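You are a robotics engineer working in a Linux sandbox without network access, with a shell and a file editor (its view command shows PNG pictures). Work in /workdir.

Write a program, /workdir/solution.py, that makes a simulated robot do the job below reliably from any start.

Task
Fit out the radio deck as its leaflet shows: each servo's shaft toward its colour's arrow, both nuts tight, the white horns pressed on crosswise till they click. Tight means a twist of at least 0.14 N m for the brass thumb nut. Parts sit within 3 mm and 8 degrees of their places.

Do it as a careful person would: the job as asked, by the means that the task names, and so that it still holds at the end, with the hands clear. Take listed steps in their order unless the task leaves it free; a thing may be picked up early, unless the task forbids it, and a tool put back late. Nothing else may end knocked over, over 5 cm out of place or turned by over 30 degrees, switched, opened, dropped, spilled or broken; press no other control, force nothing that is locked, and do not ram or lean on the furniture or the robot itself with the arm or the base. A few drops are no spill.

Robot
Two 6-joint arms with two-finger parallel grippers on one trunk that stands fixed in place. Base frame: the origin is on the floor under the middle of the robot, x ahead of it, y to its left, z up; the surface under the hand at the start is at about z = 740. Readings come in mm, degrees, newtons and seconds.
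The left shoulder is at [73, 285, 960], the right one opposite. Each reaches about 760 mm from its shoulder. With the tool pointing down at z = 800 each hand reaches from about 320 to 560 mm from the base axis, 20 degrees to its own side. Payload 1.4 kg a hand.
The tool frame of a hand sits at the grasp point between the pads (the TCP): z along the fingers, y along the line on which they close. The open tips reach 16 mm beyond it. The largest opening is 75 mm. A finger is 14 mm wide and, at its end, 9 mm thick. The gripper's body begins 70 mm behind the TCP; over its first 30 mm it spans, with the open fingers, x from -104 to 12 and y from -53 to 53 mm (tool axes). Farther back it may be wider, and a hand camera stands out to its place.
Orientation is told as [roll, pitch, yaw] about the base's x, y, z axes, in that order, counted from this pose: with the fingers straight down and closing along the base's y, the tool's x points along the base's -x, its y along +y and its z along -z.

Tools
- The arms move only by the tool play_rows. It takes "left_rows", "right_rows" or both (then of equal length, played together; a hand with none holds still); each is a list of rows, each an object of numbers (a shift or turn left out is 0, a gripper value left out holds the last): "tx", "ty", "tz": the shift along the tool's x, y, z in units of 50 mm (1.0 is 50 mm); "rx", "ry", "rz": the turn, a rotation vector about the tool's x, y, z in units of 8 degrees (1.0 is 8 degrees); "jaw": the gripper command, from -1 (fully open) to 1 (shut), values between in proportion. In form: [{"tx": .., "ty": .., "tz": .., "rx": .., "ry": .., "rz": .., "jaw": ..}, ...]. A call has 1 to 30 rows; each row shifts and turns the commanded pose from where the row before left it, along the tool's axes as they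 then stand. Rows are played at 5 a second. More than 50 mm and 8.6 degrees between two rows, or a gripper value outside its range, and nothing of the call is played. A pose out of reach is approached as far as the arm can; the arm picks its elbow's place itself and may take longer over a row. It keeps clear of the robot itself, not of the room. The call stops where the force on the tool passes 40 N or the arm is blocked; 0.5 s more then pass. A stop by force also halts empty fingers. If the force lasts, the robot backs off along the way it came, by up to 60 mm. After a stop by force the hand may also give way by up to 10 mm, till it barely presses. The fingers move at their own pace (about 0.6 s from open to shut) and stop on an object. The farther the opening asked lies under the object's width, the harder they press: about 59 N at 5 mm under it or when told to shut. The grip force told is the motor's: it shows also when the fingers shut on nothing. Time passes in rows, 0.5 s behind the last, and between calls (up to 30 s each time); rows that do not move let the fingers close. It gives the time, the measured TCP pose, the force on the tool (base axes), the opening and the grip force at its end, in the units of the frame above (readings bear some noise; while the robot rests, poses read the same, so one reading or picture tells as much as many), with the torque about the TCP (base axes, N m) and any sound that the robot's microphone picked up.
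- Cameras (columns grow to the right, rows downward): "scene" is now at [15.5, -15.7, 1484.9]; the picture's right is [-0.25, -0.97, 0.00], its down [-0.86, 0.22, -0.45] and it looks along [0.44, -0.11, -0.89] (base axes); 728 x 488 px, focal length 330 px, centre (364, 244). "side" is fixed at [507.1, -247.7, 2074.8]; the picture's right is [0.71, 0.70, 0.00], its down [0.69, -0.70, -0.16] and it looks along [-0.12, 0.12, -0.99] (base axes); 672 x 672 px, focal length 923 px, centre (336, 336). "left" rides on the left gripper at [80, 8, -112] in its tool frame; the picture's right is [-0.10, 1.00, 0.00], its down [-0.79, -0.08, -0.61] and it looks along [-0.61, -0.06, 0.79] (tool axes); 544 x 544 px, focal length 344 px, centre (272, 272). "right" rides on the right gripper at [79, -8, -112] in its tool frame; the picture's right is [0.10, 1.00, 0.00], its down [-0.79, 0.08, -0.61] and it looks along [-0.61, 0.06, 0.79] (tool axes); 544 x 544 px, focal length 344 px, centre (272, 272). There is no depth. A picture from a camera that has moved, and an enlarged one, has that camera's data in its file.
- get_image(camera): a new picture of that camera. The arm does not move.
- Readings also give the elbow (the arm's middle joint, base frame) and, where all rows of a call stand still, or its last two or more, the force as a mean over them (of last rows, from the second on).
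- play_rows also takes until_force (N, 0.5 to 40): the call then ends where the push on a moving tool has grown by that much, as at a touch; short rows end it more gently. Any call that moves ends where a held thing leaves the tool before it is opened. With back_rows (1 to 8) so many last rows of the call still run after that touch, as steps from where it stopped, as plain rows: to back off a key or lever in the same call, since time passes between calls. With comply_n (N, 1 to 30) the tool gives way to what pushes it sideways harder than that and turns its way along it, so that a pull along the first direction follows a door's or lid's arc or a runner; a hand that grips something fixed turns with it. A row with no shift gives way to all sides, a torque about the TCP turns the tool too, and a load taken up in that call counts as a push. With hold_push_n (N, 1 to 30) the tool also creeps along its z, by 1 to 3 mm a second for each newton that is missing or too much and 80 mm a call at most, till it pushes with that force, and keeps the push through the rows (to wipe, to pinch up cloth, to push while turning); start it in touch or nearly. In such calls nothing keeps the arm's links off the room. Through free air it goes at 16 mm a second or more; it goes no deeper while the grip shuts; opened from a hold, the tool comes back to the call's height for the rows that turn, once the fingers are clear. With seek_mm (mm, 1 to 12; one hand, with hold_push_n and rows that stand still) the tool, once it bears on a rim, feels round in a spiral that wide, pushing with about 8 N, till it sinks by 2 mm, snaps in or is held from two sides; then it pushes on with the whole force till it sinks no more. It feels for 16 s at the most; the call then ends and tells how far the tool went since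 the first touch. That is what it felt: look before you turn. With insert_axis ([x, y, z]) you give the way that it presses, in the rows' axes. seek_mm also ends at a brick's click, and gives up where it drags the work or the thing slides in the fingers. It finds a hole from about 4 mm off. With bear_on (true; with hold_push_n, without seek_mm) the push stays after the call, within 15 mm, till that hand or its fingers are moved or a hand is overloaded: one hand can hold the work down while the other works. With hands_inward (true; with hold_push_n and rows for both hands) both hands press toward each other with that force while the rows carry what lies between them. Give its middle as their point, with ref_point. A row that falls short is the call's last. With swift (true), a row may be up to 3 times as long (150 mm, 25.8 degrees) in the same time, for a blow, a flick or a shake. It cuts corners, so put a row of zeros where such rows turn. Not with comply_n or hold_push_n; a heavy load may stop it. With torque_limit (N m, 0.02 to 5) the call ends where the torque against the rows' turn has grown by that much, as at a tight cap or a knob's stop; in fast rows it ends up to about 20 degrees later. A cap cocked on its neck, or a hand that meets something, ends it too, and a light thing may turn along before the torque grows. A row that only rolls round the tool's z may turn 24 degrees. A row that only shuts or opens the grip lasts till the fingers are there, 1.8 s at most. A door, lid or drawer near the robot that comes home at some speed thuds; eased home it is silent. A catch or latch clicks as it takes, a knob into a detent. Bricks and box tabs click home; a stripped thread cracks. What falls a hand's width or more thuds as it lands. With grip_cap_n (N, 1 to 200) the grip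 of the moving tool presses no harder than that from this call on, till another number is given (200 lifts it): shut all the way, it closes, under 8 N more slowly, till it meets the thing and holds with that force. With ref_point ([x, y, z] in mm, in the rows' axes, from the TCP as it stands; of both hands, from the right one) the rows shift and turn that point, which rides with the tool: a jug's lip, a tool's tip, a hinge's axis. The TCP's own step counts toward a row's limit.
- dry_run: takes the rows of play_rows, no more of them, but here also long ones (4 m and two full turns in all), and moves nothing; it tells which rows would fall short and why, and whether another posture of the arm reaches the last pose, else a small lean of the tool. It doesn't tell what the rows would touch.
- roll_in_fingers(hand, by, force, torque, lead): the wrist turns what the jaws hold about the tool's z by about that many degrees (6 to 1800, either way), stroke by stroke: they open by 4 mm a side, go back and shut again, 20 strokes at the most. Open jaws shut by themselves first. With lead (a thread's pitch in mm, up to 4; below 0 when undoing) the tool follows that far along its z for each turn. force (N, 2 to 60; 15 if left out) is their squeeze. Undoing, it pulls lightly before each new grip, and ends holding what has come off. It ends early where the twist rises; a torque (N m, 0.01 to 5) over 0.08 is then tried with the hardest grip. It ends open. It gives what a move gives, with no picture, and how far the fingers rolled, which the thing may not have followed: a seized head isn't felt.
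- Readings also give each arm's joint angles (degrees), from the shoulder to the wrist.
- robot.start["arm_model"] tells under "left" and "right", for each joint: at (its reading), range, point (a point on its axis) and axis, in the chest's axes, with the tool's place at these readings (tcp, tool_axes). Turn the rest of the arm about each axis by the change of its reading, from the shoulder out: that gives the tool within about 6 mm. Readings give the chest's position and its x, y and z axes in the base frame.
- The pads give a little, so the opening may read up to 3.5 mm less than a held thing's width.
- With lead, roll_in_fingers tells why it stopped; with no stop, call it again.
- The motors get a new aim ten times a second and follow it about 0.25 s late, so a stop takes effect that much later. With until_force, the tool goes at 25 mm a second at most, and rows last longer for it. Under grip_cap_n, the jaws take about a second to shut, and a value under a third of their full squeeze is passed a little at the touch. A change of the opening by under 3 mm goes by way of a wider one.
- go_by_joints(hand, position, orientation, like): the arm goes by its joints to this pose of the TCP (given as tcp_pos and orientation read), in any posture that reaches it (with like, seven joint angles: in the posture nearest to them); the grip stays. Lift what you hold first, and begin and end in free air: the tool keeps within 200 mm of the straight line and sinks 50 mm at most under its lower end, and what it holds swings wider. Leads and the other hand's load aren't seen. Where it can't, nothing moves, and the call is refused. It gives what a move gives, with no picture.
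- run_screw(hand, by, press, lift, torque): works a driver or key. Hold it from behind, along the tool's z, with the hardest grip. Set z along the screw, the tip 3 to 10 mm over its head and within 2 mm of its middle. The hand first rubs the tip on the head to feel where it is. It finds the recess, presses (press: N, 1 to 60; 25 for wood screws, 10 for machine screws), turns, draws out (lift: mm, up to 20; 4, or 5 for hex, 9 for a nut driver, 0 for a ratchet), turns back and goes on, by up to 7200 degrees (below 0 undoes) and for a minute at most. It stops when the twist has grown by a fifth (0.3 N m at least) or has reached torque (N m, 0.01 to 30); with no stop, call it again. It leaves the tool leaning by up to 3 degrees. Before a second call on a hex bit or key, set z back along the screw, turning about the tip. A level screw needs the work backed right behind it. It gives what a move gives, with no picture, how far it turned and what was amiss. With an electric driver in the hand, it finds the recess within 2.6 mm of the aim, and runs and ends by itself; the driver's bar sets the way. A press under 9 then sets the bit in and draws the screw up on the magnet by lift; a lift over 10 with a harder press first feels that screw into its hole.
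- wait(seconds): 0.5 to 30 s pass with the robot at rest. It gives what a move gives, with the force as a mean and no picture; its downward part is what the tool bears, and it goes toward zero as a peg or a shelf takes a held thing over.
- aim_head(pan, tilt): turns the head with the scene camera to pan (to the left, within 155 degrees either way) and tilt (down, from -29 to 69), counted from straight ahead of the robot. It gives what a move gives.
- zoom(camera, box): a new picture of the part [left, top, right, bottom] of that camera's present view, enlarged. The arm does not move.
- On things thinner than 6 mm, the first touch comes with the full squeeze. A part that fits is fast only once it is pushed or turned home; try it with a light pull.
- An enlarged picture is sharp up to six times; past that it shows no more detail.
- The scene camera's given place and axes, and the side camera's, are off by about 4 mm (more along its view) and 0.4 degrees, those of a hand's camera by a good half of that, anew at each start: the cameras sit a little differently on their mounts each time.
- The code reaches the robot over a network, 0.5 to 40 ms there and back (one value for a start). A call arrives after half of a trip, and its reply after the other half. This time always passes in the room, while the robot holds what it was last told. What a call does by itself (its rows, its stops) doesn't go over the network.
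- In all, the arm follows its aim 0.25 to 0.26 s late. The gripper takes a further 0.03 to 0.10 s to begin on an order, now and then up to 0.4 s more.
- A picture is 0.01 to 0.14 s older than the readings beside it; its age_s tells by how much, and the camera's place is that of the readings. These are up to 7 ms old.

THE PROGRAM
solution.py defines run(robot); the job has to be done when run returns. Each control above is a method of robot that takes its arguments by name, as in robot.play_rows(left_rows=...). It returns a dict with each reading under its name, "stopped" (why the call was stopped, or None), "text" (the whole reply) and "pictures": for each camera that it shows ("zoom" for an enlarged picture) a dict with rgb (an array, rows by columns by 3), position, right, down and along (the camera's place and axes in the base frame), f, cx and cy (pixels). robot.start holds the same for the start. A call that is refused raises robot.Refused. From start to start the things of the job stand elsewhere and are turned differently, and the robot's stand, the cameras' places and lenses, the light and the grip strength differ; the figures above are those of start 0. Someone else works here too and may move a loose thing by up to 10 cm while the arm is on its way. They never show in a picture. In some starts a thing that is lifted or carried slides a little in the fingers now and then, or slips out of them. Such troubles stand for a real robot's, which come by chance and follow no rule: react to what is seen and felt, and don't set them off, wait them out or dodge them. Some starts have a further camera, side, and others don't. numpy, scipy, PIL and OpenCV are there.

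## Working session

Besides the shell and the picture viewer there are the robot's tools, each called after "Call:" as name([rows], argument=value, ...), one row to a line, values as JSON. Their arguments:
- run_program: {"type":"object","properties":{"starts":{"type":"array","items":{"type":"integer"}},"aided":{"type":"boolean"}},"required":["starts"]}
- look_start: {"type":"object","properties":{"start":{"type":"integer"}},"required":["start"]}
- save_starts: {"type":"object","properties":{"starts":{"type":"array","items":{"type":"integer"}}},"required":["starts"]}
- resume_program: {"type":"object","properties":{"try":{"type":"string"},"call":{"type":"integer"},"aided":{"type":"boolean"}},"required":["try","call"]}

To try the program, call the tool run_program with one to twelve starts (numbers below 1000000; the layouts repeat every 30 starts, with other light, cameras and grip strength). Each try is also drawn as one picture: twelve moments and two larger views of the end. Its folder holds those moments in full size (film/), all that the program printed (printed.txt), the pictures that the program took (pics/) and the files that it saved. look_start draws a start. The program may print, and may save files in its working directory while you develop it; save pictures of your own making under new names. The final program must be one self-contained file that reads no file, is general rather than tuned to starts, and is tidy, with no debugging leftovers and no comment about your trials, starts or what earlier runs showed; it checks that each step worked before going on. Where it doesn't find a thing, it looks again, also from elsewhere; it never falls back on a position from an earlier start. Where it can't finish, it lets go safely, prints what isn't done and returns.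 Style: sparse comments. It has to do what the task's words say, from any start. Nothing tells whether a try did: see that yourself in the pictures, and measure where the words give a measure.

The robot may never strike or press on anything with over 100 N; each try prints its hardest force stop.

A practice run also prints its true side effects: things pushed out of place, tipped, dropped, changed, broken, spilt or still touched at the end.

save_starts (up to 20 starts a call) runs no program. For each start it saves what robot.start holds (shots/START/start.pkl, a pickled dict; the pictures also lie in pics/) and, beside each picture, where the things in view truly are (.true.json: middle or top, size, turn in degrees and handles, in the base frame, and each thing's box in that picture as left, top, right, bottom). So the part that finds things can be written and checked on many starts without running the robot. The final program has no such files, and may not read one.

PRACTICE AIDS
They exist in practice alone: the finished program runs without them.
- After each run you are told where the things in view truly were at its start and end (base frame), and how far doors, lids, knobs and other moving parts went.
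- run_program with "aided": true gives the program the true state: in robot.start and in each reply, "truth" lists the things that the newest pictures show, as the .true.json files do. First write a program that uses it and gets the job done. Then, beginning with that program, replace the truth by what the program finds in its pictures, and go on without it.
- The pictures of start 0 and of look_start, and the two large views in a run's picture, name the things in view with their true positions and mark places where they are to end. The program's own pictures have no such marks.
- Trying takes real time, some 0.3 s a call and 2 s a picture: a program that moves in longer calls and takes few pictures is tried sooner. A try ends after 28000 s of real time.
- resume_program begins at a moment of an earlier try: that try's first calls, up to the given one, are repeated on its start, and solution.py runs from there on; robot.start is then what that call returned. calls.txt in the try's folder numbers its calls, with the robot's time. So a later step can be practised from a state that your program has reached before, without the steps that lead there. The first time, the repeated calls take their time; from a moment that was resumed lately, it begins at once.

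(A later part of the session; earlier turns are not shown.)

```bash
cd /workdir; wc -l src/*.py; ls runs | tail -15
```

```text
  128 src/a_geom.py
   69 src/b_models.py
  179 src/c_vision.py
   48 src/d_kin.py
  202 src/e_arm.py
   66 src/f_room.py
  159 src/g_parts.py
  258 src/h_bench.py
  339 src/i_find.py
  146 src/j_hands.py
  273 src/k_job.py
 1867 total
029_start19
029_start29
029_start8
030_start15
030_start17
030_start19
030_start20
030_start24
030_start27
030_start29
030_start4
030_start5
030_start6
030_start7
030_start8
```

```bash
cd /workdir; cat src/k_job.py; cat dev/go.py dev/dbg.py dev/mk.sh
```

```text
# ---------------------------------------------------------------- the job

NUT_OPENING, PITCH = 34.0, 0.8
TIGHT = 0.3  # N m as read: the leaflet's 0.14, and the wrist's friction with some to spare


def briskly(T):
    """Degrees a row at which the arm still follows a turn about the upright through its fingertips."""
    return np.clip(380 / (norm((T[:3, :3] @ TOOL)[:2]) + 1), 3, 7.6)


def nearest(path, T):
    return int(np.argmin([norm(offset(inv(P) @ T)[3:]) for P in path]))


def sits(kind, miss):
    """Whether a part that was seen so far from its place is in it; a nut may still be high on its stud."""
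    return miss is not None and norm(miss[:2]) < 2.4 and (
        kind is NUT or abs(miss[2]) < 2.3 + (kind is HORN) and norm(miss[3:]) < 6.5)


class Job(Hands):
    def __init__(self, robot):
        super().__init__(robot)
        self.places, self.troubled = places(), False

    def goals(self, kind):
        """The poses that the next part of this kind may end in."""
        place = next(place for place in self.places if place.kind is kind and place.part is None)
        return [self.deck @ place.pose @ flat(yaw=yaw) for yaw in range(0, 360, kind.period)]

    def relay(self, part, way, pose):
        print('== relay', part.kind.name, way[0].hand, way[1].width, way[1].lean, way[1].plain, offset(part.pose), offset(pose))
        self.take(part, *way)
        self.set_down(way[0], pose)

    def make_room(self, part):
        """Moves a neighbour away if it lies on the part or makes it much harder to take."""
        cost, riders = self.plan_take(part)[0], self.riders(part)
        for other in riders or sorted(self.loose(), key=lambda other: norm(other.middle - part.middle))[1:4]:
            self.parts.remove(other)
            in_the_way = riders or norm(other.middle - part.middle) < 130 and self.plan_take(part)[0] < cost - 8
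            self.parts.append(other)
            if in_the_way:
                more, way, pose = self.plan_relay(other, self.goals(other.kind))
                if more < np.inf:
                    self.relay(other, way, pose)
                    if riders:
                        self.forget(part)
                    return True
        return False

    def fetch(self, kind):
        """Gets such a part into a hand, held so that it can go to its place; gives the arm and the goal."""
        goals = self.goals(kind)
        for _ in range(8):
            self.survey()
            loose = [part for part in self.loose() if part.kind is kind]
            loose = [part for part in loose if norm(part.middle - goals[0][:3, 3]) < 20] or loose
            if not loose:
                raise Trouble(f"no {kind.name} was found")
            cost, *way, part = cheapest([*self.plan_direct(part, goals), part] for part in loose)
            print('== plan', kind.name, cost, way and (way[0].hand, way[1].width, way[1].lean, way[2]), offset(part.pose))
            if self.riders(part) and self.make_room(part):
                continue
            if cost > 5:
                more, first, pose, other = cheapest([*self.plan_relay(part, goals), part] for part in loose)
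                print('== by relay', more)
                if min(cost, more) > 12 and any(map(self.make_room, loose if more == np.inf else [other])):
                    continue
                if more + 2 < cost:
                    self.relay(other, first, pose)
                    continue
            if cost == np.inf:
                raise Trouble(f"the {kind.name} cannot be reached")
            self.take(part, *way[:3])
            return way[0], inv(self.deck) @ way[3]
        raise Trouble(f"the {kind.name} could not be brought to hand")

    def put(self, place):
        """Brings a part to its place and leaves it there; gives the arm that did it."""
        kind = place.kind
        if kind in self.missing() and self.go_and_face(self.arms[0], (self.deck @ place.pose)[:3, 3]):
            miss = self.see_fitted(self.arms[0], place, place.height * (kind is NUT))[0]
            self.unfit(place, miss)
            if kind is not HORN and sits(kind, miss):
                return self.count_in(place, self.parts[-1], place.pose)
        arm, goal = self.fetch(kind)
        part, seat = arm.part, self.insert(arm, goal, place.rim, place.deep)
        if kind is NUT:
            self.start_nut(arm, seat)
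        elif kind is HORN:
            self.snap(arm, seat)
        elif self.press(arm, seat, 12) > 3:
            raise Trouble(f"the {place.name} sticks")
        self.count_in(place, part, goal)
        self.let_go(arm, 13 if kind is NUT else 6)
        return arm

    def count_in(self, place, part, goal):
        place.part, part.fitted, part.pose = part, True, self.deck @ goal

    def fit(self, place):
        """Puts a part in, and looks, from up to three sides, whether it sits."""
        arm, seen = self.put(place) if place.part is None else None, None
        for side in (None, *SIDES[:2]):
            if side is not None:
                arm = self.arms[0] if self.go_and_face(self.arms[0], place.part.middle, *side) else None
            miss = arm and self.see_fitted(arm, place)[0]
            seen, place.done = seen if miss is None else miss, sits(place.kind, miss)
            if place.done:
                return
        if place.kind is HORN:
            return print(f"The {place.name} has clicked, but was not seen to sit well.")
        self.unfit(place, seen)
        raise Trouble(f"the {place.name} does not sit in its place")

    def unfit(self, place, miss):
        """Counts the place as empty; a part that was seen there counts as lying loose."""
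        if place.part is not None:
            self.forget(place.part)
        if miss is not None:
            self.parts.append(Part(place.kind, place.kind.levelled(self.deck @ place.pose @ step(miss))))
        place.part = None

    def start_nut(self, arm, seat):
        """Presses the nut on its stud and turns it as far as the hold allows."""
        obstacles = self.obstacles(arm.part)
        path = [raised(seat, 0.5) @ flat(yaw=-yaw) @ inv(arm.held) for yaw in np.arange(0, 230, 7.5)]
        path = path[:2] + list(itertools.takewhile(lambda T: self.strain(arm, T, NUT_OPENING, obstacles) < 3, path[2:]))
        arm.play(between(arm.aim, arm.command(path[0]), 2))
        arm.play([arm.command(T) for T in paced(path, 20, 0.7 * briskly(path[0]))], torque_limit=0.3)

    def plan_strokes(self, nut):
        """The arm and the hand's poses about the nut that give the longest stroke."""
        obstacles, best = self.obstacles(nut), (0, None, None)
        for arm, lean in itertools.product(self.arms, (0, 10, 20, -10, 30, -20, 40, -30)):
            handicap = 1 + abs(lean) / 30 + (arm.hand == "left") / 2
            if 32 / handicap > best[0]:
                ring = [flat(yaw=-yaw) @ Grasp(frame(), 21.4, 3, 7, lean=lean).tool for yaw in np.arange(0, 360, 7.5)]
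                free = [self.strain(arm, flat(*nut.pose[:3, 3]) @ T, NUT_OPENING, obstacles) < 1.5 for T in ring]
                for _, run in itertools.groupby(zip(free * 2, ring * 2), key=lambda pair: pair[0]):
                    stroke = [T for ok, T in run if ok]
                    if len(stroke) > 2 and len(stroke) / handicap > best[0]:
                        best = len(stroke) / handicap, arm, stroke
        if best[1] is None:
            raise Trouble("no hand can turn the nut")
        return best[1:]

    def screw(self, place, tight):
        """Runs a nut down stroke by stroke: till it is tight, or else till it nearly touches the strap."""
        if place.part is None:
            self.put(place)
        arm, stroke = self.plan_strokes(place.part)
        print('== strokes', arm.hand, len(stroke), tilt_of(stroke[0]))
        self.learn(arm)
        nut, resists, place.done = flat(*place.part.pose[:3, 3] + place.height * Z), place.done, False
        self.travel(arm, raised(nut @ stroke[0], 20), NUT_OPENING)
        for count in range(10 + 550 // len(stroke)):
            miss, seat = self.see_fitted(arm, place, place.height)
            if sits(NUT, miss):
                place.height = miss[2]
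            if not tight and place.height < 1.2:
                break
            path = [flat(*apply(seat, place.height * Z)) @ T for T in stroke]
            careful = resists or place.height < 0.7
            self.pinch_nut(arm, place, path[0], careful)
            place.done = resists and self.wrench(arm, path) and place.height < 2.5
            if not place.done:
                turns = paced(path[nearest(path, arm.pose):], 20, 2 if careful else briskly(path[0]))
                resists = not arm.play([arm.command(T) for T in turns], torque_limit=0.25 if careful else 0.15)
            print('  stroke', careful, place.done, arm.stopped)
            arm.play([arm.read])
            arm.grip(NUT_OPENING)
            if place.done:
                break
            back = path[nearest(path, arm.pose)::-1]
            place.height -= PITCH * len(back) / 48
            arm.follow([raised(T, 3) for T in back[:1]] + paced([raised(T, 6) for T in back], 20, 1.3 * briskly(path[0])))
        else:
            raise Trouble(f"the {place.name} does not come tight")
        arm.follow(between(arm.pose, raised(arm.pose, 30), 12))

    def pinch_nut(self, arm, place, T, hard):
        arm.nudge(raised(T, 1), 5)
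        arm.settle(T, 1.0, 3)
        arm.grip(0, grip_cap_n=200 if hard else 40)
        if abs(arm.width - 20.5) > 2.5:
            if place.height > 2.5 or arm.width < 10:
                self.unfit(place, None)
            raise Trouble(f"the fingers did not close on the {place.name}")

    @staticmethod
    def wrench(arm, path):
        """Twists the nut a little at a time, and reads at rest whether it holds against that."""
        for T in paced(path[:4], 20, 2):
            arm.play([arm.command(T)])
            print('    wrench', arm.twist, offset(inv(arm.read) @ arm.aim))
            if arm.twist > TIGHT:
                return True
        return False

    def plan_return(self, arm):
        """Where to put down what is held: upright if that can be, else slanted as it is, else with the hand plumb."""
        part, tool = arm.part, arm.grasp.tool[:3, :3]
        for R in (np.eye(3), arm.pose[:3, :3] @ tool.T, DOWN @ tool.T):
            onward = self.ways_on(part, part.kind.settled(R), self.goals(part.kind))
            pose = self.plan_rest(arm, part, arm.grasp, R, self.free_spots(part), onward)[1]
            if pose is not None:
                return pose
        raise Trouble(f"there is no room to put the {part.kind.name} down")

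    def recover(self):
        """Brings the hands up, and whatever they hold back to the table."""
        for arm in self.arms:
            part = arm.part
            if part is not None and arm.width > 4:
                arm.move(raised(arm.pose, 30), mm=10)
                self.set_down(arm, self.plan_return(arm), blind=True)
            elif not arm.parked:
                if part is not None:
                    part.pose, arm.part = arm.pose @ arm.held, None
                    self.forget(part)
                arm.grip(min(75, arm.width + 8))
                arm.move(above(arm.pose, CRUISE), mm=15)
        self.troubled = False
        if self.parts:
            self.relocate_deck()

    def persist(self, action, *arguments):
        self.failed = []
        for tries_left in range(14, -1, -1):
            try:
                if self.troubled:
                    self.recover()
                return action(*arguments)
            except Trouble as trouble:
                print('TROUBLE', trouble)
                self.troubled = True
                if not tries_left:
                    raise

    def work(self):
        self.persist(self.locate_deck)
        self.persist(self.learn, self.arms[0])
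        self.persist(self.locate_holder)
        self.persist(self.survey)
        print('== room', offset(self.room), offset(self.deck), self.arms[0].errors)
        for place in self.places[:6]:
            self.persist(self.fit, place)
        first, second = self.places[6:8]
        # One nut alone would lever the strap up, so the first waits just above it.
        for place, tight in ((first, False), (second, True), (first, True), (second, True)):
            self.persist(self.screw, place, tight)
        for place in self.places[8:]:
            self.persist(self.fit, place)

    def withdraw(self):
        for arm in self.arms:
            self.persist(self.park, arm)


def run(robot):
    job = Job(robot)
    for stage in (job.work, job.withdraw):
        try:
            stage()
        except Trouble as trouble:
            print("Stopped:", trouble)
    undone = [place.name for place in job.places if not place.done]
    print("Not done: " + ", ".join(undone) if undone else "The radio deck is fitted out.")
_run=run
def run(robot):
    t=time.time()
    try: _run(Spy(robot))
    except Exception: say(traceback.format_exc()[-700:])
    L=open('log.txt').read().split('\n')
    builtins.print('t',int(time.time()-t),'|'.join(l for l in L if 'TROUBLE' in l or 'Stopped' in l or 'done' in l or 'fitted out' in l)[-330:].replace('TROUBLE the ',''))

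# ======== debugging wrappers
import os,pickle,sys,time,traceback,builtins
np.set_printoptions(precision=1,suppress=True,linewidth=200)
os.makedirs('dbg',exist_ok=True); LOG=open('log.txt','w',buffering=1); CALLS=[0]
def log(*a): builtins.print(CALLS[0],*a,file=LOG)
def say(*a): builtins.print(*a); log(*a)
print=log
LOOKS=open('looks.pkl','wb'); DUMP=open('sights.pkl','wb')
SHAPES={'deck':DECK,'holder':HOLDER,'palm':PALM,'f-1':FINGERS[-1],'f1':FINGERS[1],**{k.name:k.shape for k in KINDS}}
def shape_name(s): return next((n for n,x in SHAPES.items() if x[0] is s[0]),'?')
def dbg_draw(view,shape,T,found,screens=()):
    if not hasattr(view,'im'): view.im=view.rgb[:,:,::-1].copy(); view.k=0
    P,n,t=outline(view,shape,T,view.screens+list(screens),spacing=5)
    for u,v in view.pixels(apply(T,P)): cv2.circle(view.im,(int(round(u)),int(round(v))),0,(255,0,255),-1)
    view.k+=1; cv2.putText(view.im,'%.2f'%found,(500,14*view.k),0,0.45,(0,0,255),1)
    cv2.imwrite('dbg/%03d.jpg'%getattr(view,'call',0),view.im,[1,92])
_sight=sight
def sight(view,shape,guess,sigma,reach,screens=(),*a,**k):
    T,found,H=_sight(view,shape,guess,sigma,reach,screens,*a,**k)
    pickle.dump((getattr(view,'call',0),view.pose,view.f,view.centre,[(shape_name(a),b) for a,b in view.screens],shape_name(shape),guess,sigma,reach,[(shape_name(a),b) for a,b in screens],a,k,T,found),DUMP); DUMP.flush()
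    dbg_draw(view,shape,inv(view.pose)@T,found,screens); log('  sight',shape_name(shape),'%.2f'%found,offset(inv(guess)@T))
    return T,found,H
_look=Arm.look
def look(self,*a,**k):
    v=_look(self,*a,**k); v.call=CALLS[0]; pickle.dump((v.call,self.hand,self.q,self.mount,self.errors),LOOKS); LOOKS.flush(); cv2.imwrite('dbg/%03d.jpg'%v.call,v.rgb[:,:,::-1],[1,92]); cv2.imwrite('dbg/r%03d.png'%v.call,v.rgb[:,:,::-1]); return v
Arm.look=look
MOVES=open('moves.txt','w',buffering=1); _play=Arm.play
def play(self,aims,*a,**k):
    r=_play(self,aims,*a,**k); builtins.print(CALLS[0],self.hand[0],len(aims),self.pose[:3,3],'aim-read',self.aim[:3,3]-self.read[:3,3],offset(inv(self.read)@self.aim)[3:],'Fz',self.push,'Tz',self.twist,'w',self.width,file=MOVES); return r
Arm.play=play
SKIP=('time_s','left_','right_','chest','head pan','right joints','left joints')
class Spy:
    def __init__(s,robot): s.r=robot; s.start=robot.start; s.Refused=robot.Refused
    def __getattr__(s,name):
        def call(**k):
            CALLS[0]+=1; r=getattr(s.r,name)(**k)
            if name not in('zoom','get_image'):
                h='left' if 'left_rows' in k or k.get('hand')=='left' else 'right'
                extra=[l for l in r['text'].split('\n') if not l.startswith(SKIP)]
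                opts={a:(len(b) if a.endswith('rows') and isinstance(b,list) else b) for a,b in k.items()}
                if extra or len(opts)>1 or VERBOSE: log('   ',name,opts,r.get(h+'_tcp_pos'),r.get(h+'_orientation'),'F',r.get(h+'_ft_force'),'T',r.get(h+'_wrist_torque'),'w',r.get(h+'_grip_width'),r.get(h+'_gripper_force'),*extra)
            return r
        return call
VERBOSE=False
def _known(B):
    k={'robot':B.robot}; k.update({'kind%d'%i:x for i,x in enumerate(KINDS)})
    k.update({'cls'+n:c for n,c in globals().items() if isinstance(c,type) and c.__module__==Arm.__module__}); return k
def save(B,extra=None):
    ids={id(v):k for k,v in _known(B).items()}
    class P(pickle.Pickler):
        def persistent_id(s,o): return ids.get(id(o))
    P(open('state_%d.pkl'%CALLS[0],'wb')).dump((B,CALLS[0],extra)); log('=== saved')
def restore(robot,path):
    class F: pass
    f=F(); f.robot=Spy(robot); k=_known(f)
    class U(pickle.Unpickler):
        def persistent_load(s,i): return k[i]
    B,CALLS[0],extra=U(open(path,'rb')).load(); return B
#!/bin/bash
cd /workdir; cat src/[a-y]_*.py "$@" > solution.py; python -m py_compile solution.py && rm -rf __pycache__
```

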